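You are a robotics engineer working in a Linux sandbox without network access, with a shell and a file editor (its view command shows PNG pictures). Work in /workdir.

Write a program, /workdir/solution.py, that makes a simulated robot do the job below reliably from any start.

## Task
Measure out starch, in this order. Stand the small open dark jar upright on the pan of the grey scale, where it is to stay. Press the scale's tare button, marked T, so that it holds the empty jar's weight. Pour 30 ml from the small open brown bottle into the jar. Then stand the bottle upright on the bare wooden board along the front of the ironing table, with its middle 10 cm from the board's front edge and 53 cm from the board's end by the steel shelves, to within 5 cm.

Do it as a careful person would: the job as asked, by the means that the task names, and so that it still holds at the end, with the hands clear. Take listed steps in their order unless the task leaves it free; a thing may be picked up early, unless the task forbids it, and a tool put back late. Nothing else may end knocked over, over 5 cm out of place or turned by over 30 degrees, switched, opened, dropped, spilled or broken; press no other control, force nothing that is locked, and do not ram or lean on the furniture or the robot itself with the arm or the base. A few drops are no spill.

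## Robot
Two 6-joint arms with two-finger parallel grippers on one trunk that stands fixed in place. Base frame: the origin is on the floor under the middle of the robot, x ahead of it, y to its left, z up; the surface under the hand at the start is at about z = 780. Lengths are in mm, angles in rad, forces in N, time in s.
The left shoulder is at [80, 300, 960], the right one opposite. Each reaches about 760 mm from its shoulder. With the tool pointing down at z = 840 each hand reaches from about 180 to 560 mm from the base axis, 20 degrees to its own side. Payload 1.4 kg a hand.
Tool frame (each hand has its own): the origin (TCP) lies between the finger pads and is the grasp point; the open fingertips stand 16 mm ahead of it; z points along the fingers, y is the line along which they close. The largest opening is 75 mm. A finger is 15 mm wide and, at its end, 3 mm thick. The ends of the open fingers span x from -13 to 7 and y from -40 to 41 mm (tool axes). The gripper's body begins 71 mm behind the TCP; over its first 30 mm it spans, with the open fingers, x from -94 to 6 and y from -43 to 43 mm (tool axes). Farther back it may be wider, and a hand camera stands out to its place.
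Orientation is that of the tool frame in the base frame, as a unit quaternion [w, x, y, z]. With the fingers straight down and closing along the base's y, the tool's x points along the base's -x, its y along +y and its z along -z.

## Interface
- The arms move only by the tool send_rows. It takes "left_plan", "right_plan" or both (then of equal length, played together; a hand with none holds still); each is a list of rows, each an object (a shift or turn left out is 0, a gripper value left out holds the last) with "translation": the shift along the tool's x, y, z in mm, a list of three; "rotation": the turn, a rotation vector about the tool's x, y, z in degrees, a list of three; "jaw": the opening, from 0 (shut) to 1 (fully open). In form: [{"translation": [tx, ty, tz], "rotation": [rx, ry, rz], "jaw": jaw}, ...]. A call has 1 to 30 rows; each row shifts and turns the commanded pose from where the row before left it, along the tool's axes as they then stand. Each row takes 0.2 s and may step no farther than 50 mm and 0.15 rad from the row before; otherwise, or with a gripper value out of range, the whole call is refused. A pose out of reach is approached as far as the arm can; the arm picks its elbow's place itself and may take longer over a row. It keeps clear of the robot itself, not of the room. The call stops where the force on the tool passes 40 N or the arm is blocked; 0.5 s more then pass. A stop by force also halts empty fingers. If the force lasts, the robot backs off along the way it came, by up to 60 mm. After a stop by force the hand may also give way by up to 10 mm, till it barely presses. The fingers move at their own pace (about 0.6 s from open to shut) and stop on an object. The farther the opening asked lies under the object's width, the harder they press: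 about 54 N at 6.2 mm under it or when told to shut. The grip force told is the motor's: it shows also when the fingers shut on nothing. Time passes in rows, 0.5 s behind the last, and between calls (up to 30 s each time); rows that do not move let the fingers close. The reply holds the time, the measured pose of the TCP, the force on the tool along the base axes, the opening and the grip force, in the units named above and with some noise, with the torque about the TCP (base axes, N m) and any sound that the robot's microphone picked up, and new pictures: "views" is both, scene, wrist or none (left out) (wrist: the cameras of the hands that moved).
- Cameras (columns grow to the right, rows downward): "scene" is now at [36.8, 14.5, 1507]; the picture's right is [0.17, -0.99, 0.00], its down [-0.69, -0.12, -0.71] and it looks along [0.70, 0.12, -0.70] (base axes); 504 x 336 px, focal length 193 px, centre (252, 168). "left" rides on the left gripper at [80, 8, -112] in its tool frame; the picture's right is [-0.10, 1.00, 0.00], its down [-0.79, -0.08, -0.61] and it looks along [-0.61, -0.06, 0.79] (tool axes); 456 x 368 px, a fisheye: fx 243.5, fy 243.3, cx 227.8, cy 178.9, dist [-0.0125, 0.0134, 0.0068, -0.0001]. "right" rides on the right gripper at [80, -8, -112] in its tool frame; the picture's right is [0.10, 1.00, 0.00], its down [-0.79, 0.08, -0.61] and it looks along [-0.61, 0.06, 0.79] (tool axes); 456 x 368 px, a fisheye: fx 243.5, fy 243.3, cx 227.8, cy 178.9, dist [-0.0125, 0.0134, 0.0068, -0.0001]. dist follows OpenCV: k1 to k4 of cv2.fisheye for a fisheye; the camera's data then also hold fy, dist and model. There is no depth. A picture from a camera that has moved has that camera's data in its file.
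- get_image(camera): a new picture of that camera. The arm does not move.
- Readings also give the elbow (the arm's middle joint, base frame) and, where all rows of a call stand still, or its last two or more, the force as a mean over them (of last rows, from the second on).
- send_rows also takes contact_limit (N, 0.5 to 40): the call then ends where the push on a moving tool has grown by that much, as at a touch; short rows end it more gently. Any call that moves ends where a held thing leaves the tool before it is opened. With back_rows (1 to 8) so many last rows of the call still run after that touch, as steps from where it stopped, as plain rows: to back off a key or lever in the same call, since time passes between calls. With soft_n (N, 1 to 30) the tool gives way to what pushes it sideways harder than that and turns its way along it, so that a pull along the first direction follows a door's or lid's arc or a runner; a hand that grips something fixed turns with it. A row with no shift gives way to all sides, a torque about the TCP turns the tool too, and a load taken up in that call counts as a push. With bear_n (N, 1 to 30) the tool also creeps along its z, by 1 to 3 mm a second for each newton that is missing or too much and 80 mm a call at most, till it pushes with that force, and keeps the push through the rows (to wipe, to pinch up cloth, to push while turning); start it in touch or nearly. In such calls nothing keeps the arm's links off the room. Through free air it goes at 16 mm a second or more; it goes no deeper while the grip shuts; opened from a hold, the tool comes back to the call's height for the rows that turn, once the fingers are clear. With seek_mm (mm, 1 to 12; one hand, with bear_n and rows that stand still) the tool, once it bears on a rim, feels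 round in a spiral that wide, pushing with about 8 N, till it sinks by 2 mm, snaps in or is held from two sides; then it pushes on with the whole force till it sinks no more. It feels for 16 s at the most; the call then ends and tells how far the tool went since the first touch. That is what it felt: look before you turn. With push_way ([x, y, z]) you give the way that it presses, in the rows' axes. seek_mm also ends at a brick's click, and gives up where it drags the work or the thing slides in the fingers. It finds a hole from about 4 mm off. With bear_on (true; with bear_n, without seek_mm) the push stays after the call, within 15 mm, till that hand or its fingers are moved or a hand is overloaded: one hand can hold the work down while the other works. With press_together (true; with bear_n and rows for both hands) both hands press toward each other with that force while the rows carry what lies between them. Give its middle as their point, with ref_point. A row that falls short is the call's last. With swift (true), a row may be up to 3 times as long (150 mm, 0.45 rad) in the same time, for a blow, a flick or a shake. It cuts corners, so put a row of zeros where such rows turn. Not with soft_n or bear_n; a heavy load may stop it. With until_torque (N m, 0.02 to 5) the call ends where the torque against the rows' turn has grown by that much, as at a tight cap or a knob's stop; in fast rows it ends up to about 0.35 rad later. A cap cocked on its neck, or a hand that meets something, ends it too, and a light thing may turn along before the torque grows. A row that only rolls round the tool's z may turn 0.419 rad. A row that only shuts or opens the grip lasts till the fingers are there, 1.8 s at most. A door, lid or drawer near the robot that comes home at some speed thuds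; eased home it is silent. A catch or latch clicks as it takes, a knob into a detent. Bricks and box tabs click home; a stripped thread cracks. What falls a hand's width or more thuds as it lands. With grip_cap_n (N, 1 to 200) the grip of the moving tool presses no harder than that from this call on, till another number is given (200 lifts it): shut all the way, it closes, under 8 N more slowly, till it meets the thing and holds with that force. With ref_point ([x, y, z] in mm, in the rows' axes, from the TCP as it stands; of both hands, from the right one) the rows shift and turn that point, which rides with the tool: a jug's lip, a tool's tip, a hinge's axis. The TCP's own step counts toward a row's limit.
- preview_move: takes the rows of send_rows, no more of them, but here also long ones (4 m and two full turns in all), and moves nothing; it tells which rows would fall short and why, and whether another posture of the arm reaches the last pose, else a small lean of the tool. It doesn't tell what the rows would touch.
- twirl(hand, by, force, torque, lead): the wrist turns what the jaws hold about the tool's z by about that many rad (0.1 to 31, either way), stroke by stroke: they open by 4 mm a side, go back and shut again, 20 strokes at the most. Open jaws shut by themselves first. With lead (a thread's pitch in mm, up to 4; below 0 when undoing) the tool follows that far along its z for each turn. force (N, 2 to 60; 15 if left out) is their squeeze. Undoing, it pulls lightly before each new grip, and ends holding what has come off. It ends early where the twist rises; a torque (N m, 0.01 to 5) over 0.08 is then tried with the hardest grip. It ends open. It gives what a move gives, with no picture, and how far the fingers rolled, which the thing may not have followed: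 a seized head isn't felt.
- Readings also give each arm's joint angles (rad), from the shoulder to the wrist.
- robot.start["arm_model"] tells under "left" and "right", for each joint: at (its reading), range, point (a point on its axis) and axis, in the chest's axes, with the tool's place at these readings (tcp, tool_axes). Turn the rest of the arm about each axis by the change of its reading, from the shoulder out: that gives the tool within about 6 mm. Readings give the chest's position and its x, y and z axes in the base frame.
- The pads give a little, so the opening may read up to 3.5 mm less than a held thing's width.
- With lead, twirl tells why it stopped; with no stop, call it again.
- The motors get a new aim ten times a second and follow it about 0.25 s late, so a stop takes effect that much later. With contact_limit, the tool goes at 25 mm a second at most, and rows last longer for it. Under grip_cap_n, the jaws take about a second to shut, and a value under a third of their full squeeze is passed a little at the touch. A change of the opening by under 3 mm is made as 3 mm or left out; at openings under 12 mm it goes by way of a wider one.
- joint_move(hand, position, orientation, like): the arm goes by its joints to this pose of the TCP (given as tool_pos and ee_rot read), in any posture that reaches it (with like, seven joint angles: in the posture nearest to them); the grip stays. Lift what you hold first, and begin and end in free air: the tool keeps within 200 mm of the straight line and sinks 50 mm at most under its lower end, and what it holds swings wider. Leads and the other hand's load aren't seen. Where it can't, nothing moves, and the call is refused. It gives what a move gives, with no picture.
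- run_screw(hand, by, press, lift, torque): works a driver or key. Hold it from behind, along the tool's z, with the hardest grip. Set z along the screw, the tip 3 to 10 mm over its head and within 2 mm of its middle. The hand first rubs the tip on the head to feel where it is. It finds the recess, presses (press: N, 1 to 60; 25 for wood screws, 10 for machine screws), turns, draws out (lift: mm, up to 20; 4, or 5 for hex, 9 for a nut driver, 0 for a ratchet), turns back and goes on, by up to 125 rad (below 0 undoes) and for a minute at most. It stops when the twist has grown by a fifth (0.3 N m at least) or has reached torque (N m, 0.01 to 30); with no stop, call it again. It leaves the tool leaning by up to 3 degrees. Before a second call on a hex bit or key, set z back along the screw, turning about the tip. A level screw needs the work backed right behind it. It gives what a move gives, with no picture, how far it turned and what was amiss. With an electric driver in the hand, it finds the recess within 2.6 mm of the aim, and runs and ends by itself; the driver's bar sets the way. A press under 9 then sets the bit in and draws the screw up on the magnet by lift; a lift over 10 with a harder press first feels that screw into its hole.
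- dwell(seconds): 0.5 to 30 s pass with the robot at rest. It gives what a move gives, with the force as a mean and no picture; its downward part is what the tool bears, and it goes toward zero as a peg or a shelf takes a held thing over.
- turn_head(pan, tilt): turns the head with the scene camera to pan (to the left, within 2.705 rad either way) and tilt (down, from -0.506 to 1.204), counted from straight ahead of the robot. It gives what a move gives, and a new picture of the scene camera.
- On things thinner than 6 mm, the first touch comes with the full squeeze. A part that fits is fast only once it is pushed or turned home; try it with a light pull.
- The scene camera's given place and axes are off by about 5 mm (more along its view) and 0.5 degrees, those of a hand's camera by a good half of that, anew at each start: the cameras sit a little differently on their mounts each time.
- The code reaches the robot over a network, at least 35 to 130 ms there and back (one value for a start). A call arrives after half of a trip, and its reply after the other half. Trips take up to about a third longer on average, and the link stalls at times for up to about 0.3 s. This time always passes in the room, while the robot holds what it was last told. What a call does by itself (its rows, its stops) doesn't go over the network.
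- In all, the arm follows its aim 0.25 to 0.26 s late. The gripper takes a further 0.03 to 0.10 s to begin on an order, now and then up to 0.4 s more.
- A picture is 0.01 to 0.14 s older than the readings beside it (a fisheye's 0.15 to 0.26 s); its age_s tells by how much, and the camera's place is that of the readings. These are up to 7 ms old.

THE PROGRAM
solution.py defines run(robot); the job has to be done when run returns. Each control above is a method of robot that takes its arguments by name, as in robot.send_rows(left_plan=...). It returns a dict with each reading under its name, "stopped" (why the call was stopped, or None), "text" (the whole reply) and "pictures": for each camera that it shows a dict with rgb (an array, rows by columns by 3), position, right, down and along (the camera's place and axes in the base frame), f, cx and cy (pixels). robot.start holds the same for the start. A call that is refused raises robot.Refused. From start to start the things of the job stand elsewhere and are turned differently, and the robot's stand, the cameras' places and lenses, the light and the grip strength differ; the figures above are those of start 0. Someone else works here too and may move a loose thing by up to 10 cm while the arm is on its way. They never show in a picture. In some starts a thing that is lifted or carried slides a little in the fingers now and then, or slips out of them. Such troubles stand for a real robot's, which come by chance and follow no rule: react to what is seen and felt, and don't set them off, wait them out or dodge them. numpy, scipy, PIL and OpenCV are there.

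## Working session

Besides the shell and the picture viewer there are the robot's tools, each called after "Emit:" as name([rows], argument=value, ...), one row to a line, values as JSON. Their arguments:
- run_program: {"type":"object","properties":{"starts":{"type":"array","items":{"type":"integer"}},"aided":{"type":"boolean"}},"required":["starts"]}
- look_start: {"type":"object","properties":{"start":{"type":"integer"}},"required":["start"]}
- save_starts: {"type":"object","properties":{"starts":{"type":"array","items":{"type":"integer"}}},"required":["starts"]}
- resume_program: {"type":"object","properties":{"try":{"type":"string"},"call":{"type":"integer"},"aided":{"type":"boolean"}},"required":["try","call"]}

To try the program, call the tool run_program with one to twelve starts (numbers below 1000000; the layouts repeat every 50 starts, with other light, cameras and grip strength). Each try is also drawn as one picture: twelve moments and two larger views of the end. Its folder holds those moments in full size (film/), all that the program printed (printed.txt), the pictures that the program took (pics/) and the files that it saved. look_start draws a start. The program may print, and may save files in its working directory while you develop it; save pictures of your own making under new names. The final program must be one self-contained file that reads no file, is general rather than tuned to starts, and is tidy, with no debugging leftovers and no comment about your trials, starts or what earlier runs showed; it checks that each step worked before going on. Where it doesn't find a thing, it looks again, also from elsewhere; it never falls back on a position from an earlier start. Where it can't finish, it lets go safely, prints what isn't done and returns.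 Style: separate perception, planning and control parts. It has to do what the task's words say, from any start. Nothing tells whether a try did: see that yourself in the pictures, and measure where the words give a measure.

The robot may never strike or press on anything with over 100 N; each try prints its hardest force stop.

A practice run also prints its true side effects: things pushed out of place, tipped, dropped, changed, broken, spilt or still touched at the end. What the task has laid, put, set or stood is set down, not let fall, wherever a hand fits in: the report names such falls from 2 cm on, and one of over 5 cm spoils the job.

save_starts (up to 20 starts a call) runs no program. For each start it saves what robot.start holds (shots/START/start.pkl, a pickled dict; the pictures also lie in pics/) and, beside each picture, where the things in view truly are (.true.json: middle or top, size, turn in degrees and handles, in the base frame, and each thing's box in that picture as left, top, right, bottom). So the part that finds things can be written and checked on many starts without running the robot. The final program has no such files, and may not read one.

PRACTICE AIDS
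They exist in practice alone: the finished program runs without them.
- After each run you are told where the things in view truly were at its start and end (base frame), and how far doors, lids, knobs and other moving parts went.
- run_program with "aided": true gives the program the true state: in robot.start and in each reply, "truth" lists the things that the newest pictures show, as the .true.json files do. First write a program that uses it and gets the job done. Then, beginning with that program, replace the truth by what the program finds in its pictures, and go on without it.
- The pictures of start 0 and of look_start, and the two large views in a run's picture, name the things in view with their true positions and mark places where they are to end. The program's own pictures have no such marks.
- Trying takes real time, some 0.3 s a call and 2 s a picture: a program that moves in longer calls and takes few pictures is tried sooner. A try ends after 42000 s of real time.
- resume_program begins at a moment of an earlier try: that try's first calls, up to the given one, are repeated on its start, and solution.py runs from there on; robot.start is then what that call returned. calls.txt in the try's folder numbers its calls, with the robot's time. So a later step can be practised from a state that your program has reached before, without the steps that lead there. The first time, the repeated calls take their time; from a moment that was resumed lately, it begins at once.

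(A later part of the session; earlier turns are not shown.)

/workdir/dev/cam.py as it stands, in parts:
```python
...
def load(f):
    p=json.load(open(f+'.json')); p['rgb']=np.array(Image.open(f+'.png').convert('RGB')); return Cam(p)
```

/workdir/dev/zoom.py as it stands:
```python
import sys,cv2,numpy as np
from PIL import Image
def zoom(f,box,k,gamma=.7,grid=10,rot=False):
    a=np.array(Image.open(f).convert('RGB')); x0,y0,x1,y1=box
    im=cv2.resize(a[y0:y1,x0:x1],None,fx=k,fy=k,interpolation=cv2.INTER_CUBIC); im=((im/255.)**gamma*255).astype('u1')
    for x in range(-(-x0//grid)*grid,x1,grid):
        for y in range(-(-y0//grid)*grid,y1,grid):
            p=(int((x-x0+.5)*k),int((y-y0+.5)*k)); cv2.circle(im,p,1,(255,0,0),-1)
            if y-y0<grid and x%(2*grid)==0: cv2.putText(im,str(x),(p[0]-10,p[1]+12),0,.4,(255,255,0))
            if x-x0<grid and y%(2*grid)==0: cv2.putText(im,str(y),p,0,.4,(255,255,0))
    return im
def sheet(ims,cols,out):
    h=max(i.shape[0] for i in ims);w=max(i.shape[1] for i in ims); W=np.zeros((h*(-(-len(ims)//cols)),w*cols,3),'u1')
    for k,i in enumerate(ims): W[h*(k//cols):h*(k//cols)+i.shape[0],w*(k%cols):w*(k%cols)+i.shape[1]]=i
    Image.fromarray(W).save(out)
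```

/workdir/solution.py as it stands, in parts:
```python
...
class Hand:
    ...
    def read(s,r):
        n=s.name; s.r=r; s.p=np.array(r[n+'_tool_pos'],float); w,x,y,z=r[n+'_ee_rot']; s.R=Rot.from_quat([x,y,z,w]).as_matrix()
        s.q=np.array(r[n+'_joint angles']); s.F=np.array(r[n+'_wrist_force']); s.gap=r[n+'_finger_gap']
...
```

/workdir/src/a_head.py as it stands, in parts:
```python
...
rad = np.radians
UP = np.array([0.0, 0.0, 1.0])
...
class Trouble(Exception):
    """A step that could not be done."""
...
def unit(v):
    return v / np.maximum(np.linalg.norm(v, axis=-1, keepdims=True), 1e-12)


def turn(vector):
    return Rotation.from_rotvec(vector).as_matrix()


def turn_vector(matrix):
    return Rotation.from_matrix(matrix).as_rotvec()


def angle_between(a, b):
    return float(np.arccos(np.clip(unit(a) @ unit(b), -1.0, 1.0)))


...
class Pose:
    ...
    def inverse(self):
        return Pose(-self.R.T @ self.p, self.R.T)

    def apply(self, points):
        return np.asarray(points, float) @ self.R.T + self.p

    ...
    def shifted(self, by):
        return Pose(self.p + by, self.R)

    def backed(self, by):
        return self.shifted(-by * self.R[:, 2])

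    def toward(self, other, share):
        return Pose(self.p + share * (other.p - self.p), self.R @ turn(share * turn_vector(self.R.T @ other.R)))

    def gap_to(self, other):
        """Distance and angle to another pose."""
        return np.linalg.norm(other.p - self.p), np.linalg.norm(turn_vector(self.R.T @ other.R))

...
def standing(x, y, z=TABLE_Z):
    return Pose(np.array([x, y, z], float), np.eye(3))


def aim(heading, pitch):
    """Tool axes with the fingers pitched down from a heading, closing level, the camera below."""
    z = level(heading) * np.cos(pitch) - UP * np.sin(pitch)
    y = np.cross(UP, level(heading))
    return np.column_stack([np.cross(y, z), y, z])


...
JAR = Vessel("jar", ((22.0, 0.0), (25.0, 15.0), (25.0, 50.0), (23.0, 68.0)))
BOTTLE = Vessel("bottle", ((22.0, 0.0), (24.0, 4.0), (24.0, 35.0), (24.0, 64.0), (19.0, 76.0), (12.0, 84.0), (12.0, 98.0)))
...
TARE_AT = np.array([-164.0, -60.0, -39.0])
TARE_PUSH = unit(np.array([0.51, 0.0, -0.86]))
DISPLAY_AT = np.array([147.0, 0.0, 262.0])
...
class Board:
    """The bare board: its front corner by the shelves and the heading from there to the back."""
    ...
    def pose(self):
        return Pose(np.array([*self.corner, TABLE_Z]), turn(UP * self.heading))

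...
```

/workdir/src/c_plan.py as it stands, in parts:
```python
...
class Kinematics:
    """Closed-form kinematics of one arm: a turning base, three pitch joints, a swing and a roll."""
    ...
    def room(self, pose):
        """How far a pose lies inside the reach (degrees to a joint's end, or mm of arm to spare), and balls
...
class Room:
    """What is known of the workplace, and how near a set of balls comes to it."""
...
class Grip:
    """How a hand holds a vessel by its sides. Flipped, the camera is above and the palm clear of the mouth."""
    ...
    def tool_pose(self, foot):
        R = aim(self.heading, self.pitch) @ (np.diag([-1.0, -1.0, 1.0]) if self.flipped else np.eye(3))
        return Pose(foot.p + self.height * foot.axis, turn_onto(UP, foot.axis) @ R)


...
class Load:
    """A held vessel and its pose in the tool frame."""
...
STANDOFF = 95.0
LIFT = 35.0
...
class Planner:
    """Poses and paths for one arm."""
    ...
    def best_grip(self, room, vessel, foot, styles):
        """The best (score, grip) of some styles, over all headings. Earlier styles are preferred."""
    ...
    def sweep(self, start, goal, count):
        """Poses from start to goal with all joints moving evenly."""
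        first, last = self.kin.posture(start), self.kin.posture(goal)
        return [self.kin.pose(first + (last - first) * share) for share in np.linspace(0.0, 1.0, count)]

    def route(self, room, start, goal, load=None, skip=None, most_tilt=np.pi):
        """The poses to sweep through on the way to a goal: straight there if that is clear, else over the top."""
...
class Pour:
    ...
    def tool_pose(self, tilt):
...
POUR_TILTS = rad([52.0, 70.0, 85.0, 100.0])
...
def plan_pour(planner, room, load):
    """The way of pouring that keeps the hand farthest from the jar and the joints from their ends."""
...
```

```bash
cd /workdir; cat > src/d_ctrl.py <<'E'
# ======================================================================================
# Control
# ======================================================================================

ROWS_PER_CALL = 30


class Hand:
    """One arm and its gripper. All moves are sent as steps from the pose that was last measured."""

    def __init__(self, robot, name):
        self.robot, self.name = robot, name
        self.plan = Planner(Kinematics(robot.start["arm_model"][name], np.array(robot.start["chest position"])))
        self.load = None
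        self._read(robot.start)

    def _read(self, reply):
        w, x, y, z = reply[self.name + "_ee_rot"]
        self.pose = Pose(np.array(reply[self.name + "_tool_pos"], float), Rotation.from_quat([x, y, z, w]).as_matrix())
        self.force = np.array(reply[self.name + "_wrist_force"], float)
        self.gap = reply[self.name + "_finger_gap"]
        self.stopped = reply["stopped"]
        self.reply = reply

    def _send(self, rows, **options):
        self._read(self.robot.send_rows(**{self.name + "_plan": rows}, **options))

    def follow(self, poses, **options):
        """One row from each pose to the next."""
        steps = [a.inverse() @ b for a, b in zip(poses, poses[1:])]
        self._send([{"translation": s.p.tolist(), "rotation": np.degrees(turn_vector(s.R)).tolist()} for s in steps], **options)

    def _play(self, path, speed, **options):
        """Follow a finely sampled path at up to speed mm/s, easing in and out. False if the arm was stopped."""
        lengths = [max(d, 250.0 * a) for d, a in (one.gap_to(other) for one, other in zip(path, path[1:]))]
        along = np.concatenate([[0.0], np.cumsum(lengths) + 1e-6 * np.arange(1, len(path))])
        step = min(0.2 * speed, 33.0)
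        calls = int(along[-1] // (step * (ROWS_PER_CALL - 6))) + 1
        for begin, end in zip(*(np.linspace(0.0, along[-1], calls + 1)[i:] for i in (0, 1))):
            count = int(np.ceil((end - begin) / step)) + (3 if end - begin > step else 0)
            pace = np.minimum(np.minimum(np.arange(1, count + 1), np.arange(count, 0, -1)), 4.0)
            places = np.interp(begin + (end - begin) * np.cumsum([0.0, *pace]) / pace.sum(), along, np.arange(len(path)))
            index = np.minimum(places.astype(int), len(path) - 2)
            self.follow([path[i].toward(path[i + 1], place - i) for i, place in zip(index, places)], **options)
            if self.stopped:
                return False
        return True

    def line(self, goal, speed=80.0, **options):
        return self._play([self.pose, goal], speed, **options)

    def settle(self, goal, within=2.0, tries=3):
        """Take out what the soft joints have left between the tool and its goal."""
        for _ in range(tries):
            distance, angle = self.pose.gap_to(goal)
            if (distance < within and angle < rad(0.8)) or not self.line(goal):
                break

    def reach(self, goal, speed=80.0, within=2.0):
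        if not self.line(goal, speed):
            raise Trouble(f"the {self.name} arm was stopped: {self.stopped}")
        self.settle(goal, within)

    def travel(self, room, goal, skip=None, within=3.0):
        full = self.load is not None and self.load.vessel is BOTTLE
        for stop in self.plan.route(room, self.pose, goal, self.load, skip, POUR_TILTS[0] + rad(3.0) if full else np.pi):
            if not self._play(self.plan.sweep(self.pose, stop, 40), 80.0 if self.load else 160.0):
                raise Trouble(f"the {self.name} arm was stopped: {self.stopped}")
        self.settle(goal, within)

    def jaws(self, opening, **options):
        self._send([{"jaw": opening}] + [{}] * 3, **options)

    def wait(self, seconds):
        self._read(self.robot.dwell(seconds=seconds))


E
cat > dev/x1.py <<'E'
np.set_printoptions(precision=1,suppress=True,linewidth=170)
import pickle
def things(r): return {t['name']:t for t in r.get('truth',[])}
def room_of(T):
    b=T['bare front board']['top']; board=Board(np.array([b[0]-140,b[1]+630.]),0.)
    p=T['laundry scale pan']; scale=Pose(np.array(p['top']),turn(UP*rad(p['yaw']+90))@turn([0,-rad(T['laundry scale']['tilt']),0]))
    return Room(board,scale,{JAR:standing(*T['small dark jar']['centre'][:2]),BOTTLE:standing(*T['brown starch bottle']['centre'][:2])})
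NAME={JAR:'small dark jar',BOTTLE:'brown starch bottle'}
LOG=[]
def snap(robot,cam,tag,hand=None):
    r=robot.get_image(camera=cam); T=things(r)
    LOG.append(dict(tag=tag,cam=cam,pic=r['pictures'][cam],truth=T,pose=(hand.pose.p,hand.pose.R) if hand else None,gap=hand.gap if hand else None))
    print('snap',len(LOG)-1,tag,cam,{k:(T[v]['centre'],T[v]['tilt']) for k,v in (('jar',NAME[JAR]),('bot',NAME[BOTTLE])) if v in T}); return T
def log(h,tag): print(h.name[0],tag,'t',h.reply['time'],h.pose.p,'F',h.force,'gap',h.gap,h.reply[h.name+'_finger_force'],h.stopped or '', [l for l in h.reply['text'].split('\n') if 'sound' in l or 'reach' in l])
def pick(robot,h,room,v,styles):
    sc,g=h.plan.best_grip(room,v,room.vessels[v],styles); at=g.tool_pose(room.vessels[v])
    h.travel(room,at.backed(STANDOFF)); log(h,'pre'); T=snap(robot,h.name,'pre '+v.name,h)
    if NAME[v] in T:
        c=T[NAME[v]]['centre']
        if np.hypot(*(room.vessels[v].p[:2]-c[:2]))>10:
            print('MOVED'); room.vessels[v]=standing(*c[:2]); return pick(robot,h,room,v,styles)
    h.reach(at.backed(45)); snap(robot,h.name,'near '+v.name,h)
    h.reach(at); log(h,'at'); snap(robot,h.name,'at '+v.name,h)
    h.jaws(0.0,grip_cap_n=200); log(h,'shut'); h.load=Load(v,h.pose.inverse()@room.vessels[v]); snap(robot,h.name,'shut '+v.name,h)
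    h.reach(h.pose.shifted(UP*LIFT),40); log(h,'lifted'); snap(robot,h.name,'held '+v.name,h)
    return g
def place(robot,h,room,foot,g):
    v=h.load.vessel; sc,g=h.plan.best_grip(room,v,foot,[g]); at=g.tool_pose(foot)
    h.travel(room,at.shifted(UP*LIFT)); log(h,'over'); snap(robot,h.name,'over '+v.name,h)
    h.line(at.shifted(UP*16),40); log(h,'down')
    for i in range(10):
        h.line(h.pose.shifted(-UP*3.5),20); log(h,'  step')
    h.jaws(1.0); h.load=None; room.vessels[v]=foot; log(h,'open'); snap(robot,h.name,'left '+v.name,h)
    h.reach(h.pose.backed(STANDOFF)); T=snap(robot,h.name,'after '+v.name,h)
    c=T[NAME[v]]['centre']; room.vessels[v]=standing(c[0],c[1],c[2]-v.height/2)
def run(robot):
    try: job(robot)
    finally: pickle.dump(LOG,open('log.pkl','wb'))
def job(robot):
    L,R=Hand(robot,'left'),Hand(robot,'right'); room=room_of(things(robot.start))
    park={L:Pose(np.array([300,420,1030.]),aim(rad(26),rad(70))),R:Pose(np.array([300,-420,1030.]),aim(rad(-26),rad(70)))}
    for h in (L,R):
        h.line(h.pose.shifted(UP*80)); h.travel(room,park[h])
    robot.turn_head(pan=0.1,tilt=0.9); snap(robot,'scene','survey')
    g=pick(robot,R,room,JAR,[Grip(rad(p),44) for p in(45,40)])
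    place(robot,R,room,standing(*room.scale.apply([-55,-40,0])),g)
    h=R; z=room.scale.R@TARE_PUSH; at=Pose(room.scale.apply(TARE_AT)-16*z,aim(np.arctan2(z[1],z[0]),-np.arcsin(z[2])))
    h.travel(room,at.backed(70)); snap(robot,'right','tare70',h); h.jaws(0.0); snap(robot,'right','tare70shut',h); snap(robot,'scene','before tare')
    h.reach(at.backed(20)); snap(robot,'right','tare20',h)
    for i in range(9):
        h.line(h.pose.backed(-4),20); log(h,'  press')
    snap(robot,'right','tare0',h)
    h.reach(at.backed(70)); h.jaws(1.0); snap(robot,'scene','after tare'); h.travel(room,park[R])
    g=pick(robot,L,room,BOTTLE,[Grip(rad(p),48) for p in(60,70,50)])
    spot=Pose(room.board.spot(125,530),np.eye(3)); place(robot,L,room,spot,g)
    d=room.scale.apply(DISPLAY_AT); look=Pose(np.array([560,40,1130.]),aim(rad(-42),rad(20))); print(L.plan.kin.room(look)[0]); L.travel(room,look); snap(robot,'left','display',L)
    g=pick(robot,R,room,BOTTLE,[Grip(rad(52),43,True)])
    pour=plan_pour(R.plan,room,R.load); print(np.degrees([pour.side,pour.heading]))
    R.travel(room,pour.tool_pose(rad(52)).shifted(UP*40)); snap(robot,'right','prepour',R)
    R.reach(pour.tool_pose(rad(55))); snap(robot,'right','pour55',R); snap(robot,'scene','pour55')
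    last=55
    for t in (60,64,67,70,72,74,76,78,80,82,84,86):
        R.follow([pour.tool_pose(rad(a)) for a in np.linspace(last,t,4)]); last=t; R.wait(2); log(R,f'tilt {t} '+str(np.degrees(angle_between((R.pose@R.load.pose).axis,UP))))
        snap(robot,'left',f'pour{t}',L)
        if t%4==0: T=snap(robot,'right',f'pour{t}',R)
    print(T)
    R.follow([pour.tool_pose(rad(a)) for a in np.linspace(last,55,9)]); snap(robot,'left','poured',L)
    R.reach(pour.tool_pose(rad(52)).shifted(UP*40))
    place(robot,R,room,spot,g)
    R.travel(room,park[R]); L.travel(room,park[L]); snap(robot,'scene','end')
E
cat src/a_head.py src/c_plan.py src/d_ctrl.py dev/x1.py > solution.py
```

```text
(no output)
```

Emit:
run_program(starts=[0], aided=true)

```text
start 0: the program ran to its end; ended at 256 s after 218 calls; force stops 0; side effects: none; picture: runs/004_start0/film.png
truly, at the start (base frame, mm): small dark jar middle [467.0, 100.0, 814.0], turned 7.0 degrees; laundry scale pan top [641.0, -206.0, 893.0], turned -95.0 degrees; laundry scale tare button middle [475.0, -252.0, 845.0], slid to -0.0 (shut 0.0, open 2.0); brown starch bottle middle [497.0, 263.0, 829.0], turned -176.0 degrees; bare front board top [410.0, -30.0, 780.0], turned -90.0 degrees; iron rest middle [610.0, 414.0, 793.0], turned -90.0 degrees; laundry scale middle [617.0, -203.0, 997.0], turned -95.0 degrees; small jar's cap middle [640.0, 224.0, 787.0], turned -90.0 degrees; starch bottle's cap middle [660.0, 124.0, 787.0], turned -90.0 degrees
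truly, at the end (base frame, mm): small dark jar middle [585.0, -241.0, 924.0], turned -31.0 degrees; laundry scale pan top [641.0, -205.0, 893.0], turned -95.0 degrees; laundry scale tare button middle [475.0, -252.0, 845.0], slid to -0.0 (shut 0.0, open 2.0); brown starch bottle middle [400.0, 70.0, 829.0], turned 154.0 degrees; bare front board top [410.0, -30.0, 780.0], turned -90.0 degrees; iron rest middle [610.0, 414.0, 793.0], turned -90.0 degrees; laundry scale middle [617.0, -203.0, 997.0], turned -95.0 degrees
truly, parts that move: laundry scale tare button slides from 0 (shut) to 2 (open) mm: -0 at the start, -0 to 2 on the way, -0 at the end
: [[775.0, 0.0, 832.0], [770.0, -359.0, 832.0], [766.0, -358.0, 834.0], [783.0, -3.0, 844.0]], 'lies_open': 0.23}, 'green scarf': {'name': 'green scarf', 'centre': [854.0, -180.0, 834.0], 'corners': [[992.0, -21.0, 831.0], [750.0, 2.0, 810.0], [746.0, -365.0, 809.0], [942.0, -350.0, 828.0]], 'top_z': 869.0, 'own_corners': [[773.0, 0.0, 819.0], [746.0, -365.0, 809.0], [763.0, -352.0, 817.0], [778.0, -4.0, 825.0]], 'lies_open': 0.22}, 'cream shawl': {'name': 'cream shawl', 'centre': [884.0, -166.0, 875.0], 'corners': [[1015.0, -23.0, 829.0], [769.0, -1.0, 881.0], [759.0, -300.0, 887.0], [984.0, -337.0, 822.0]], 'top_z': 911.0, 'own_corners': [[785.0, -6.0, 867.0], [768.0, -304.0, 877.0], [768.0, -304.0, 883.0], [787.0, -10.0, 876.0]], 'lies_open': 0.24}, 'striped towel': {'name': 'striped towel', 'centre': [869.0, -182.0, 816.0], 'corners': [[1030.0, -18.0, 813.0], [765.0, 1.0, 794.0], [729.0, -348.0, 793.0], [971.0, -359.0, 787.0]], 'top_z': 849.0, 'own_corners': [[783.0, 2.0, 812.0], [748.0, -351.0, 801.0], [753.0, -352.0, 805.0], [794.0, -6.0, 821.0]], 'lies_open': 0.23}}
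snap 50 poured left {'jar': ([585.0, -241.0, 924.0], 3), 'bot': ([499.0, -44.0, 974.0], 5)}
r over t 224.0 [395.9  70.8 860.5] F [0.6 1.4 1.5] gap 44.7 53.2  []
snap 51 over bottle right {'jar': ([585.0, -241.0, 924.0], 3), 'bot': ([396.0, 69.0, 867.0], 1)}
r down t 225.9 [394.6  69.9 841.3] F [0. 0. 1.] gap 44.7 53.5  []
r   step t 226.7 [394.4  69.6 837.3] F [1.  1.2 1. ] gap 44.7 53.2  []
r   step t 227.5 [394.7  70.  834.3] F [-0.3  0.   0.9] gap 44.7 53.9  []
r   step t 228.3 [395.   70.3 830.4] F [0.  0.1 0.5] gap 44.7 53.1  []
r   step t 229.1 [394.4  69.8 825.9] F [-0.6 -2.9  1.1] gap 44.7 53.5  []
r   step t 229.9 [395.1  70.6 822.6] F [ 0.  -0.1  1. ] gap 44.7 53.4  []
r   step t 230.7 [395.7  70.1 822.5] F [-0.5 -0.7  2.1] gap 44.7 53.6  []
r   step t 231.5 [395.5  70.8 822.3] F [0.9 1.5 1.8] gap 44.7 53.2  []
r   step t 232.3 [396.8  70.3 822.1] F [-2.3 -3.1  3.4] gap 44.7 54.0  []
r   step t 233.1 [398.1  70.5 822.3] F [-2.1 -2.3  4.5] gap 44.7 54.0  []
r   step t 233.9 [398.9  70.1 822.4] F [-1.   1.2  4.8] gap 44.7 53.2  []
r open t 235.5 [397.5  68.5 810.5] F [-0.4 -0.8  1.3] gap 74.7 0.1  []
snap 52 left bottle right {'jar': ([585.0, -241.0, 924.0], 3), 'bot': ([400.0, 70.0, 829.0], 0)}
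snap 53 after bottle right {'jar': ([585.0, -241.0, 924.0], 3), 'bot': ([400.0, 70.0, 829.0], 0)}
snap 54 end scene {'jar': ([585.0, -241.0, 924.0], 3), 'bot': ([400.0, 70.0, 829.0], 0)}
```

```bash
cd /workdir; grep -v "^{" runs/004_start0/printed.txt | cut -c1-150 | head -135; ls runs/004_start0
```

```text
snap 0 survey scene {'jar': ([467.0, 100.0, 814.0], 0), 'bot': ([497.0, 263.0, 829.0], 0)}
r pre t 19.1 [418.7  52.5 889.3] F [-2.9 -3.2 -0.1] gap 75.0 0.1  []
snap 1 pre jar right {'jar': ([467.0, 100.0, 814.0], 0), 'bot': ([497.0, 263.0, 829.0], 0)}
snap 2 near jar right {'jar': ([467.0, 100.0, 814.0], 0), 'bot': ([497.0, 263.0, 829.0], 0)}
r at t 23.9 [466.3 101.  825.1] F [-7.5 -6.9  1.5] gap 75.0 0.0  []
snap 3 at jar right {'jar': ([467.0, 100.0, 814.0], 0), 'bot': ([497.0, 263.0, 829.0], 0)}
r shut t 25.6 [466.8 100.6 825.3] F [-3.4 -2.6  1.2] gap 46.2 53.5  []
snap 4 shut jar right {'jar': ([464.0, 103.0, 814.0], 0), 'bot': ([497.0, 263.0, 829.0], 0)}
r lifted t 29.6 [467.3 100.8 861.6] F [ 1.5  2.  -0.4] gap 46.2 54.1  []
snap 5 held jar right {'jar': ([464.0, 104.0, 850.0], 0), 'bot': ([497.0, 263.0, 829.0], 0)}
r over t 38.9 [ 582.9 -240.6  970.9] F [4.7 0.7 0.9] gap 46.2 53.6  []
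snap 6 over jar right {'jar': ([582.0, -238.0, 963.0], 1), 'bot': ([497.0, 263.0, 829.0], 0)}
r down t 40.9 [ 582.7 -243.1  956.6] F [2.8 0.9 0.3] gap 46.2 53.8  []
r   step t 41.7 [ 582.7 -242.9  955.2] F [2.6 0.3 2.2] gap 46.2 54.2  []
r   step t 42.5 [ 582.9 -242.6  953.3] F [ 0.2 -0.2  1. ] gap 46.2 53.7  []
r   step t 43.2 [ 582.  -242.7  949.3] F [0.8 0.8 1. ] gap 46.2 53.8  []
r   step t 44.0 [ 582.1 -242.9  947.9] F [0.3 0.1 1.8] gap 46.2 54.0  []
r   step t 44.8 [ 582.9 -242.9  945.6] F [-0.6 -0.7  1.4] gap 46.2 53.6  []
r   step t 45.6 [ 583.4 -243.1  940.9] F [-1.3  0.2  1.6] gap 46.2 53.8  []
r   step t 46.4 [ 583.7 -243.1  937.2] F [-1.7  0.2  1.3] gap 46.2 53.8  []
r   step t 47.2 [ 583.8 -243.1  934.3] F [0.5 0.4 1.7] gap 46.2 53.8  []
r   step t 48.0 [ 583.6 -243.2  931.8] F [0.  0.4 1.3] gap 46.2 53.6  []
r   step t 48.8 [ 585.2 -242.9  931.5] F [-2.  -0.3  1.7] gap 46.2 53.8  []
r open t 50.4 [ 585.2 -243.1  930.1] F [0.3 0.2 2.3] gap 75.0 0.1  []
snap 7 left jar right {'jar': ([585.0, -241.0, 924.0], 3), 'bot': ([497.0, 263.0, 829.0], 0)}
snap 8 after jar right {'jar': ([585.0, -241.0, 924.0], 3), 'bot': ([497.0, 263.0, 829.0], 0)}
snap 9 tare70 right {'jar': ([585.0, -241.0, 924.0], 3), 'bot': ([497.0, 263.0, 829.0], 0)}
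snap 10 tare70shut right {'jar': ([585.0, -241.0, 924.0], 3), 'bot': ([497.0, 263.0, 829.0], 0)}
snap 11 before tare scene {'jar': ([585.0, -241.0, 924.0], 3), 'bot': ([497.0, 263.0, 829.0], 0)}
snap 12 tare20 right {'jar': ([585.0, -241.0, 924.0], 3), 'bot': ([497.0, 263.0, 829.0], 0)}
r   press t 64.8 [ 456.7 -249.9  872.1] F [-3.9 -0.8 -0.9] gap 0.0 36.1  []
r   press t 66.4 [ 459.6 -250.2  868.9] F [-3.7  0.3  0.2] gap 0.0 35.9  []
r   press t 68.0 [ 462.2 -250.2  866.6] F [-2.8 -0.5  1.8] gap 0.0 36.0  []
r   press t 69.6 [ 463.6 -249.8  862.7] F [-3.8 -0.3  0.3] gap 0.0 35.8  []
r   press t 71.2 [ 465.3 -250.1  859. ] F [-3.6 -0.8  0.5] gap 0.0 35.7  []
r   press t 72.8 [ 468.7 -250.2  856.9] F [-4.6  0.2  1. ] gap 0.0 36.5  []
r   press t 74.4 [ 469.6 -250.5  855.5] F [-4.6  0.7  1.8] gap 0.0 35.9  []
r   press t 76.1 [ 470.1 -250.3  854.8] F [-8.2 -0.2  5.3] gap 0.0 35.5  []
r   press t 77.7 [ 470.3 -250.5  854.7] F [-9.8  0.1  7. ] gap 0.0 35.3  []
snap 13 tare0 right {'jar': ([585.0, -241.0, 924.0], 2), 'bot': ([497.0, 263.0, 829.0], 0)}
snap 14 after tare scene {'jar': ([585.0, -241.0, 924.0], 3), 'bot': ([497.0, 263.0, 829.0], 0)}
l pre t 92.1 [448.8 264.5 909.3] F [-0.2 -0.1  1.7] gap 75.0 0.0  []
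snap 15 pre bottle left {'jar': ([585.0, -241.0, 924.0], 3), 'bot': ([497.0, 263.0, 829.0], 0)}
snap 16 near bottle left {'jar': ([585.0, -241.0, 924.0], 3), 'bot': ([497.0, 263.0, 829.0], 0)}
l at t 100.1 [499.1 263.8 828.7] F [ 0.  -1.   0.4] gap 75.0 0.1  []
snap 17 at bottle left {'jar': ([585.0, -241.0, 924.0], 3), 'bot': ([497.0, 263.0, 829.0], 0)}
l shut t 101.8 [498.6 263.8 828.3] F [ 0.3 -0.3  1.1] gap 45.2 53.1  []
snap 18 shut bottle left {'jar': ([585.0, -241.0, 924.0], 3), 'bot': ([497.0, 262.0, 829.0], 0)}
l lifted t 105.7 [499.3 263.9 863.7] F [-3.4  0.2 -2.1] gap 45.2 52.8  []
snap 19 held bottle left {'jar': ([585.0, -241.0, 924.0], 3), 'bot': ([497.0, 263.0, 864.0], 1)}
l over t 110.6 [396.4  69.3 864.7] F [ 5.3 -2.8 -0.5] gap 45.2 53.0  []
snap 20 over bottle left {'jar': ([585.0, -241.0, 924.0], 3), 'bot': ([394.0, 69.0, 864.0], 1)}
l down t 112.5 [394.8  69.3 851.8] F [-0.7  0.2  0.9] gap 45.2 52.5  []
l   step t 113.3 [394.7  69.8 847.3] F [0.9 0.2 1.2] gap 45.2 53.0  []
l   step t 114.1 [395.1  69.4 843.7] F [1.1 0.8 2.7] gap 45.2 53.2  []
l   step t 114.9 [394.2  69.1 840.5] F [ 0.9 -0.7  2.7] gap 45.2 53.0  []
l   step t 115.7 [394.9  69.5 837. ] F [-1.7 -0.5  0.9] gap 45.2 52.8  []
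l   step t 116.5 [395.1  69.  834.4] F [-0.6 -0.4  1.5] gap 45.2 53.0  []
l   step t 117.3 [394.3  69.4 830. ] F [ 0.5 -0.3  1.3] gap 45.2 53.6  []
l   step t 118.1 [396.2  68.9 829.3] F [-2.8  3.2  2.7] gap 45.2 52.9  []
l   step t 118.9 [397.   67.9 829.2] F [-0.8  0.3  4.5] gap 45.2 52.8  []
l   step t 119.7 [398.8  66.3 828.7] F [0.4 0.4 5.7] gap 45.2 52.4  []
l   step t 120.5 [400.6  64.2 828.3] F [-0.6  0.1  7.4] gap 45.1 52.6  []
l open t 122.1 [397.9  66.2 821.3] F [-0.1 -0.1  2.8] gap 75.0 0.1  []
snap 21 left bottle left {'jar': ([585.0, -241.0, 924.0], 3), 'bot': ([399.0, 63.0, 829.0], 0)}
snap 22 after bottle left {'jar': ([585.0, -241.0, 924.0], 3), 'bot': ([399.0, 63.0, 829.0], 0)}
66.8024498777113
snap 23 display left {'jar': ([585.0, -241.0, 924.0], 3), 'bot': ([399.0, 63.0, 829.0], 0)}
r pre t 138.9 [345.8  87.4 898.6] F [ 0.3 -0.9  1.5] gap 74.9 0.1  []
snap 24 pre bottle right {'jar': ([585.0, -241.0, 924.0], 3), 'bot': ([399.0, 63.0, 829.0], 0)}
snap 25 near bottle right {'jar': ([585.0, -241.0, 924.0], 3), 'bot': ([399.0, 63.0, 829.0], 0)}
r at t 146.4 [398.7  63.5 823. ] F [2.  5.6 0.3] gap 74.9 0.1  []
snap 26 at bottle right {'jar': ([585.0, -241.0, 924.0], 3), 'bot': ([399.0, 63.0, 829.0], 0)}
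r shut t 148.1 [399.   63.  822.3] F [-1.3 -1.8  2.1] gap 44.7 53.1  []
snap 27 shut bottle right {'jar': ([585.0, -241.0, 924.0], 3), 'bot': ([398.0, 63.0, 829.0], 1)}
r lifted t 153.7 [397.6  61.9 857.2] F [ 2.   7.1 -2.3] gap 44.7 53.7  []
snap 28 held bottle right {'jar': ([585.0, -241.0, 924.0], 3), 'bot': ([397.0, 61.0, 863.0], 1)}
[ -30.  -103.6]
snap 29 prepour right {'jar': ([585.0, -241.0, 924.0], 3), 'bot': ([493.0, -27.0, 974.0], 22)}
snap 30 pour55 right {'jar': ([585.0, -241.0, 924.0], 3), 'bot': ([493.0, -27.0, 974.0], 22)}
snap 31 pour55 scene {'jar': ([585.0, -241.0, 924.0], 3), 'bot': ([493.0, -27.0, 974.0], 22)}
r tilt 60 21.51843960611625 t 169.1 [494.2 -23.8 967.8] F [-1.6 -1.2 -1.4] gap 44.7 53.6  []
snap 32 pour60 left {'jar': ([585.0, -241.0, 924.0], 3), 'bot': ([493.0, -27.0, 975.0], 22)}
snap 33 pour60 right {'jar': ([585.0, -241.0, 924.0], 3), 'bot': ([493.0, -27.0, 975.0], 22)}
r tilt 64 21.51843960611625 t 173.1 [494.2 -23.8 968.2] F [-0.7 -0.7 -2.3] gap 44.7 53.5  []
snap 34 pour64 left {'jar': ([585.0, -241.0, 924.0], 3), 'bot': ([493.0, -27.0, 975.0], 22)}
snap 35 pour64 right {'jar': ([585.0, -241.0, 924.0], 3), 'bot': ([493.0, -27.0, 975.0], 22)}
r tilt 67 21.540296235137365 t 177.0 [494.2 -23.7 968.4] F [-0.8 -1.  -2.3] gap 44.7 54.0  []
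snap 36 pour67 left {'jar': ([585.0, -241.0, 924.0], 3), 'bot': ([494.0, -27.0, 975.0], 22)}
r tilt 70 21.540296235137365 t 180.9 [494.3 -23.7 968.5] F [-0.4  0.3 -1.9] gap 44.7 53.9  []
snap 37 pour70 left {'jar': ([585.0, -241.0, 924.0], 3), 'bot': ([494.0, -27.0, 975.0], 22)}
r tilt 72 21.540296235137365 t 184.8 [494.4 -23.6 968.7] F [-0.1 -0.8 -2.2] gap 44.7 54.2  []
snap 38 pour72 left {'jar': ([585.0, -241.0, 924.0], 3), 'bot': ([494.0, -27.0, 975.0], 22)}
snap 39 pour72 right {'jar': ([585.0, -241.0, 924.0], 3), 'bot': ([494.0, -27.0, 975.0], 22)}
r tilt 74 21.540296235137365 t 188.8 [494.5 -23.5 968.5] F [-0.6 -0.6 -1.5] gap 44.7 53.8  []
snap 40 pour74 left {'jar': ([585.0, -241.0, 924.0], 3), 'bot': ([494.0, -27.0, 975.0], 22)}
r tilt 76 21.632668263666343 t 192.7 [494.6 -23.5 968.7] F [-1.2 -0.7 -2.3] gap 44.7 53.9  []
snap 41 pour76 left {'jar': ([585.0, -241.0, 924.0], 3), 'bot': ([494.0, -27.0, 976.0], 22)}
snap 42 pour76 right {'jar': ([585.0, -241.0, 924.0], 3), 'bot': ([494.0, -27.0, 976.0], 22)}
r tilt 78 21.632668263666343 t 196.7 [494.6 -23.5 968.8] F [-1.4 -0.3 -1.7] gap 44.7 53.5  []
snap 43 pour78 left {'jar': ([585.0, -241.0, 924.0], 3), 'bot': ([494.0, -27.0, 976.0], 22)}
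r tilt 80 21.632668263666343 t 200.6 [494.6 -23.4 968.9] F [-1.1 -0.1 -2.6] gap 44.7 54.2  []
snap 44 pour80 left {'jar': ([585.0, -241.0, 924.0], 3), 'bot': ([494.0, -27.0, 976.0], 22)}
snap 45 pour80 right {'jar': ([585.0, -241.0, 924.0], 3), 'bot': ([494.0, -27.0, 976.0], 22)}
r tilt 82 21.632668263666343 t 204.6 [494.7 -23.4 969. ] F [-0.9  0.2 -1.4] gap 44.7 53.8  []
snap 46 pour82 left {'jar': ([585.0, -241.0, 924.0], 3), 'bot': ([494.0, -27.0, 976.0], 22)}
r tilt 84 21.725188265570676 t 208.5 [494.6 -23.3 969.1] F [ 0.3 -0.8 -1.5] gap 44.7 53.5  []
snap 47 pour84 left {'jar': ([585.0, -241.0, 924.0], 3), 'bot': ([494.0, -27.0, 976.0], 22)}
snap 48 pour84 right {'jar': ([585.0, -241.0, 924.0], 3), 'bot': ([494.0, -27.0, 976.0], 22)}
r tilt 86 21.725188265570676 t 212.5 [494.6 -23.3 969.2] F [-0.2 -0.2 -1.2] gap 44.7 53.5  []
snap 49 pour86 left {'jar': ([585.0, -241.0, 924.0], 3), 'bot': ([494.0, -27.0, 976.0], 22)}
snap 50 poured left {'jar': ([585.0, -241.0, 924.0], 3), 'bot': ([499.0, -44.0, 974.0], 5)}
r over t 224.0 [395.9  70.8 860.5] F [0.6 1.4 1.5] gap 44.7 53.2  []
snap 51 over bottle right {'jar': ([585.0, -241.0, 924.0], 3), 'bot': ([396.0, 69.0, 867.0], 1)}
r down t 225.9 [394.6  69.9 841.3] F [0. 0. 1.] gap 44.7 53.5  []
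r   step t 226.7 [394.4  69.6 837.3] F [1.  1.2 1. ] gap 44.7 53.2  []
r   step t 227.5 [394.7  70.  834.3] F [-0.3  0.   0.9] gap 44.7 53.9  []
r   step t 228.3 [395.   70.3 830.4] F [0.  0.1 0.5] gap 44.7 53.1  []
r   step t 229.1 [394.4  69.8 825.9] F [-0.6 -2.9  1.1] gap 44.7 53.5  []
r   step t 229.9 [395.1  70.6 822.6] F [ 0.  -0.1  1. ] gap 44.7 53.4  []
r   step t 230.7 [395.7  70.1 822.5] F [-0.5 -0.7  2.1] gap 44.7 53.6  []
r   step t 231.5 [395.5  70.8 822.3] F [0.9 1.5 1.8] gap 44.7 53.2  []
r   step t 232.3 [396.8  70.3 822.1] F [-2.3 -3.1  3.4] gap 44.7 54.0  []
r   step t 233.1 [398.1  70.5 822.3] F [-2.1 -2.3  4.5] gap 44.7 54.0  []
r   step t 233.9 [398.9  70.1 822.4] F [-1.   1.2  4.8] gap 44.7 53.2  []
r open t 235.5 [397.5  68.5 810.5] F [-0.4 -0.8  1.3] gap 74.7 0.1  []
snap 52 left bottle right {'jar': ([585.0, -241.0, 924.0], 3), 'bot': ([400.0, 70.0, 829.0], 0)}
snap 53 after bottle right {'jar': ([585.0, -241.0, 924.0], 3), 'bot': ([400.0, 70.0, 829.0], 0)}
snap 54 end scene {'jar': ([585.0, -241.0, 924.0], 3), 'bot': ([400.0, 70.0, 829.0], 0)}
calls.txt
film
film.png
log.pkl
pics
printed.txt
solution.py
```

View /workdir/runs/004_start0/film.png

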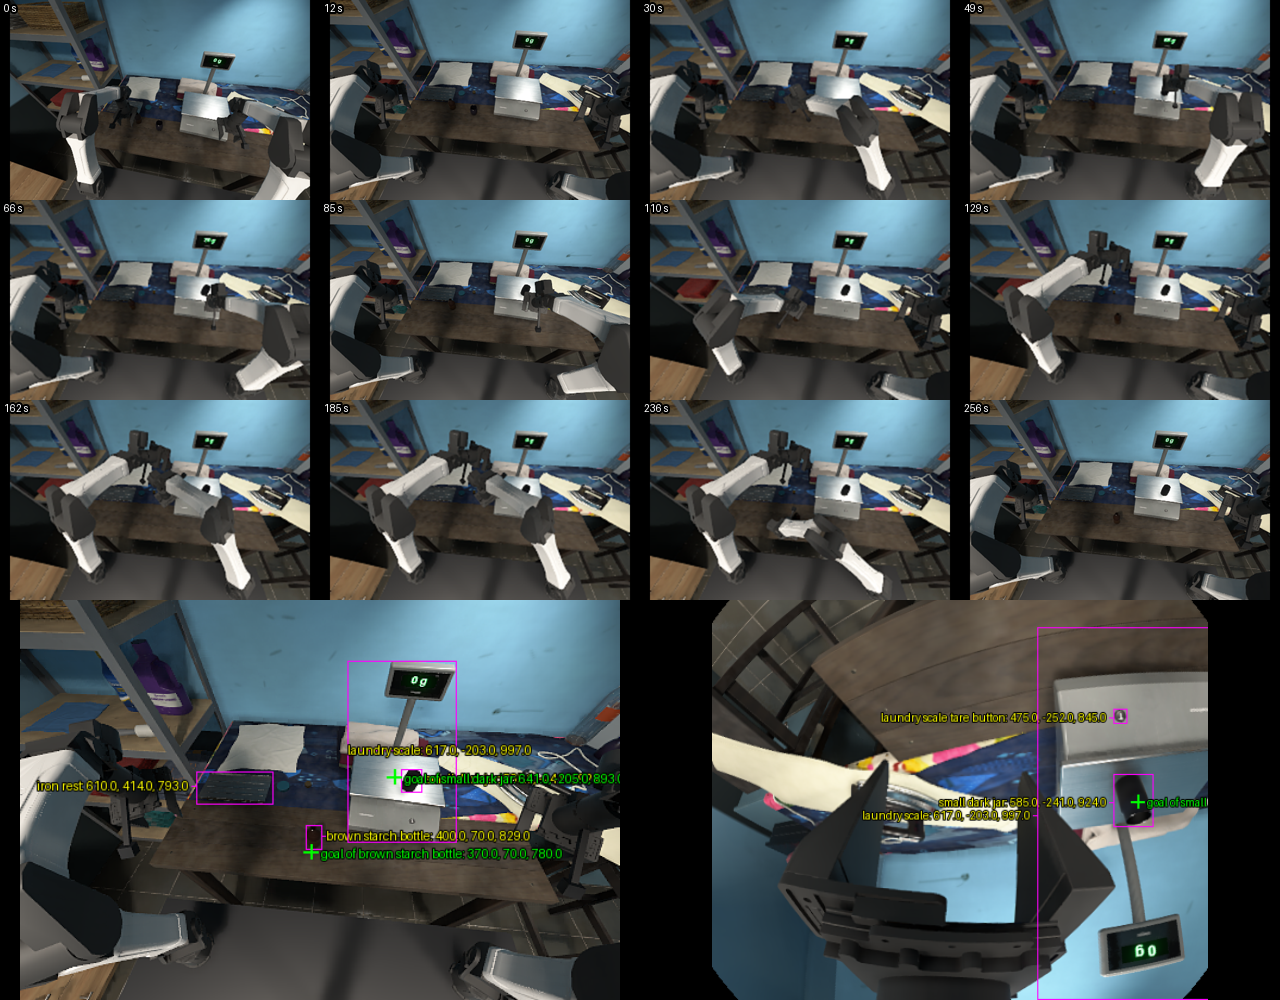

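```bash
cd /workdir/dev; cat > lm.py <<'E'
import sys,pickle,numpy as np,cv2
from zoom import sheet
def tile(e,i,sc=1):
    a=((e['pic']['rgb']/255.)**.7*255).astype('u1')
    if e['cam']!='scene': a=a[::-1,::-1]
    a=cv2.resize(np.ascontiguousarray(a),None,fx=sc,fy=sc,interpolation=cv2.INTER_CUBIC); cv2.putText(a,f"{i} {e['tag']}",(30,14),0,.5,(255,255,0)); return a
if __name__=='__main__':
    L=pickle.load(open(sys.argv[1]+'/log.pkl','rb')); sheet([tile(L[int(i)],i) for i in sys.argv[3:]],int(sys.argv[2]),'../v/a.png')
E
python3 lm.py ../runs/004_start0 4 1 2 3 5 6 8 9 12 15 16 17 19 24 25 26 30
```

```text
(no output)
```

View /workdir/v/a.png

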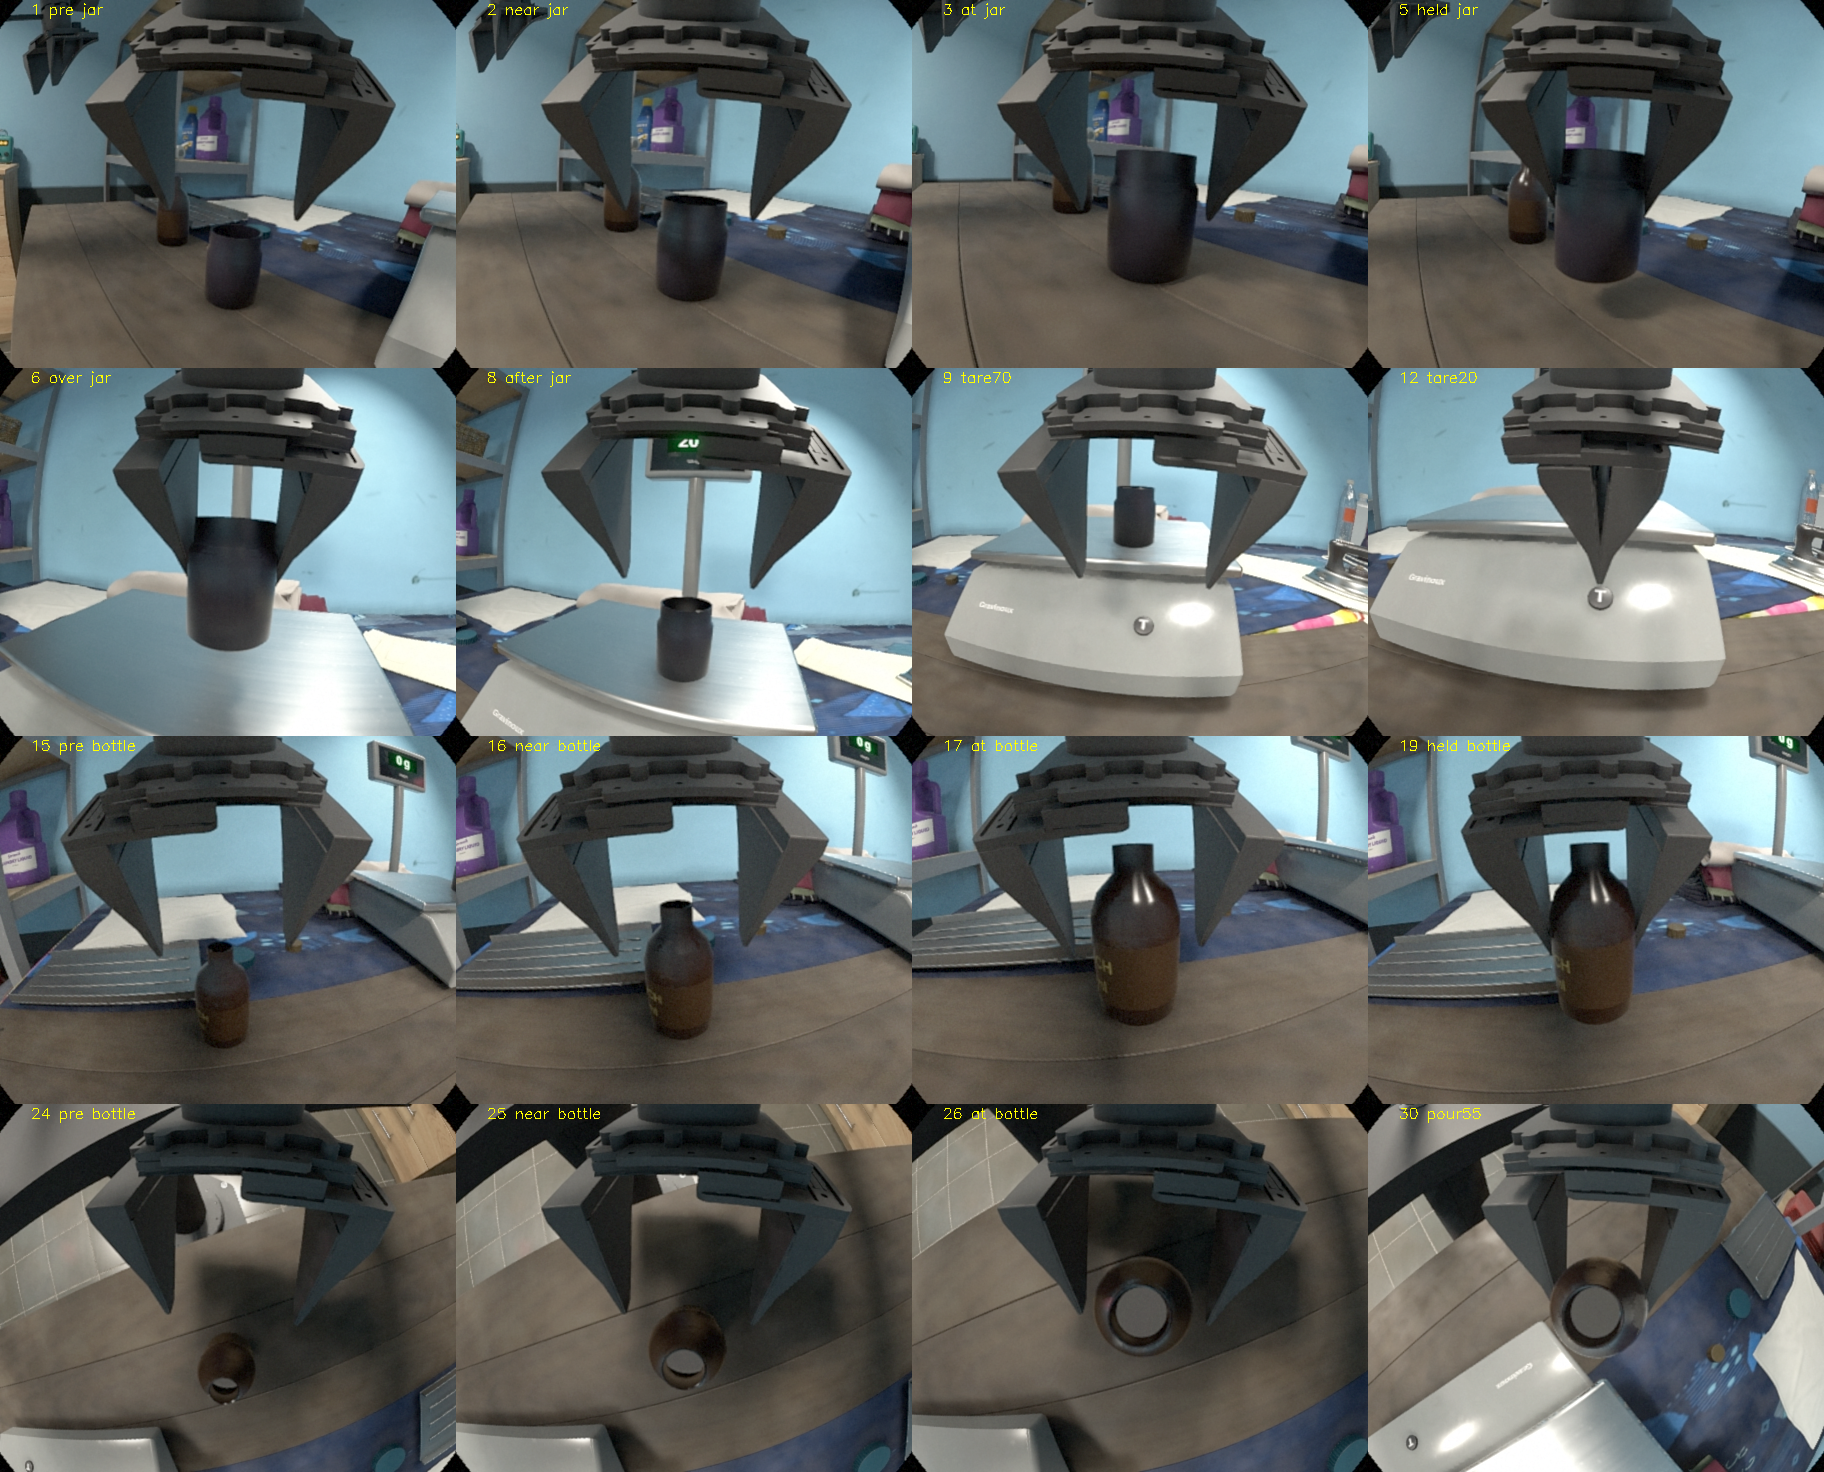

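```bash
cd /workdir; python3 - <<'E'
s=open('dev/x1.py').read()
a=s.index("    d=room.scale.apply(DISPLAY_AT)"); b=s.index("    R.reach(pour.tool_pose(rad(52))")
s=s[:a]+'''    L.travel(room,park[L]); snap(robot,'scene','staged')
    g=pick(robot,R,room,BOTTLE,[Grip(rad(52),43,True)])
    pour=plan_pour(R.plan,room,R.load); print(np.degrees([pour.side,pour.heading]))
    R.travel(room,pour.tool_pose(rad(52)).shifted(UP*40)); snap(robot,'right','prepour',R)
    R.reach(pour.tool_pose(rad(55))); snap(robot,'right','pour55',R); snap(robot,'scene','pour55')
    pic=robot.start['pictures']['scene']; d=unit(room.scale.apply(DISPLAY_AT)-[30,0,1495]); want=unit(np.array([175/pic['f'],-110/pic['f'],1]))
    def res(x):
        al=np.array([np.cos(x[1])*np.cos(x[0]),np.cos(x[1])*np.sin(x[0]),-np.sin(x[1])]); ri=np.array([np.sin(x[0]),-np.cos(x[0]),0]); return np.array([d@ri,d@np.cross(al,ri),d@al])-want
    x=least_squares(res,[.5,.9]).x; print('head',x); robot.turn_head(pan=float(x[0]),tilt=float(min(x[1],1.2)))
    last=55
    for t in (60,64,67,70,*range(71,91)):
        R.follow([pour.tool_pose(rad(a)) for a in np.linspace(last,t,3)]); last=t; log(R,f'tilt {t} '+'%.2f'%(np.degrees(angle_between((R.pose@R.load.pose).axis,UP))))
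        snap(robot,'scene',f'pour{t}a',R); R.wait(2.5); snap(robot,'scene',f'pour{t}b',R)
        if t%4==0: T=snap(robot,'right',f'pour{t}',R)
    R.follow([pour.tool_pose(rad(a)) for a in np.linspace(last,55,9)]); snap(robot,'scene','poured')
'''+s[b:]
s=s.replace("    R.travel(room,park[R]); L.travel(room,park[L]); snap(robot,'scene','end')","    R.travel(room,park[R]); robot.turn_head(pan=0.1,tilt=0.9); snap(robot,'scene','end'); print('END')")
s=s.replace("    for i in range(10):\n        h.line(h.pose.shifted(-UP*3.5),20); log(h,'  step')","    for i in range(12):\n        z=h.pose.p[2]; h.line(h.pose.shifted(-UP*4),20); log(h,'  step')\n        if i>1 and z-h.pose.p[2]<0.7: break")
open('dev/x1.py','w').write(s)
E
cat src/a_head.py src/c_plan.py src/d_ctrl.py dev/x1.py > solution.py
```

```text
(no output)
```

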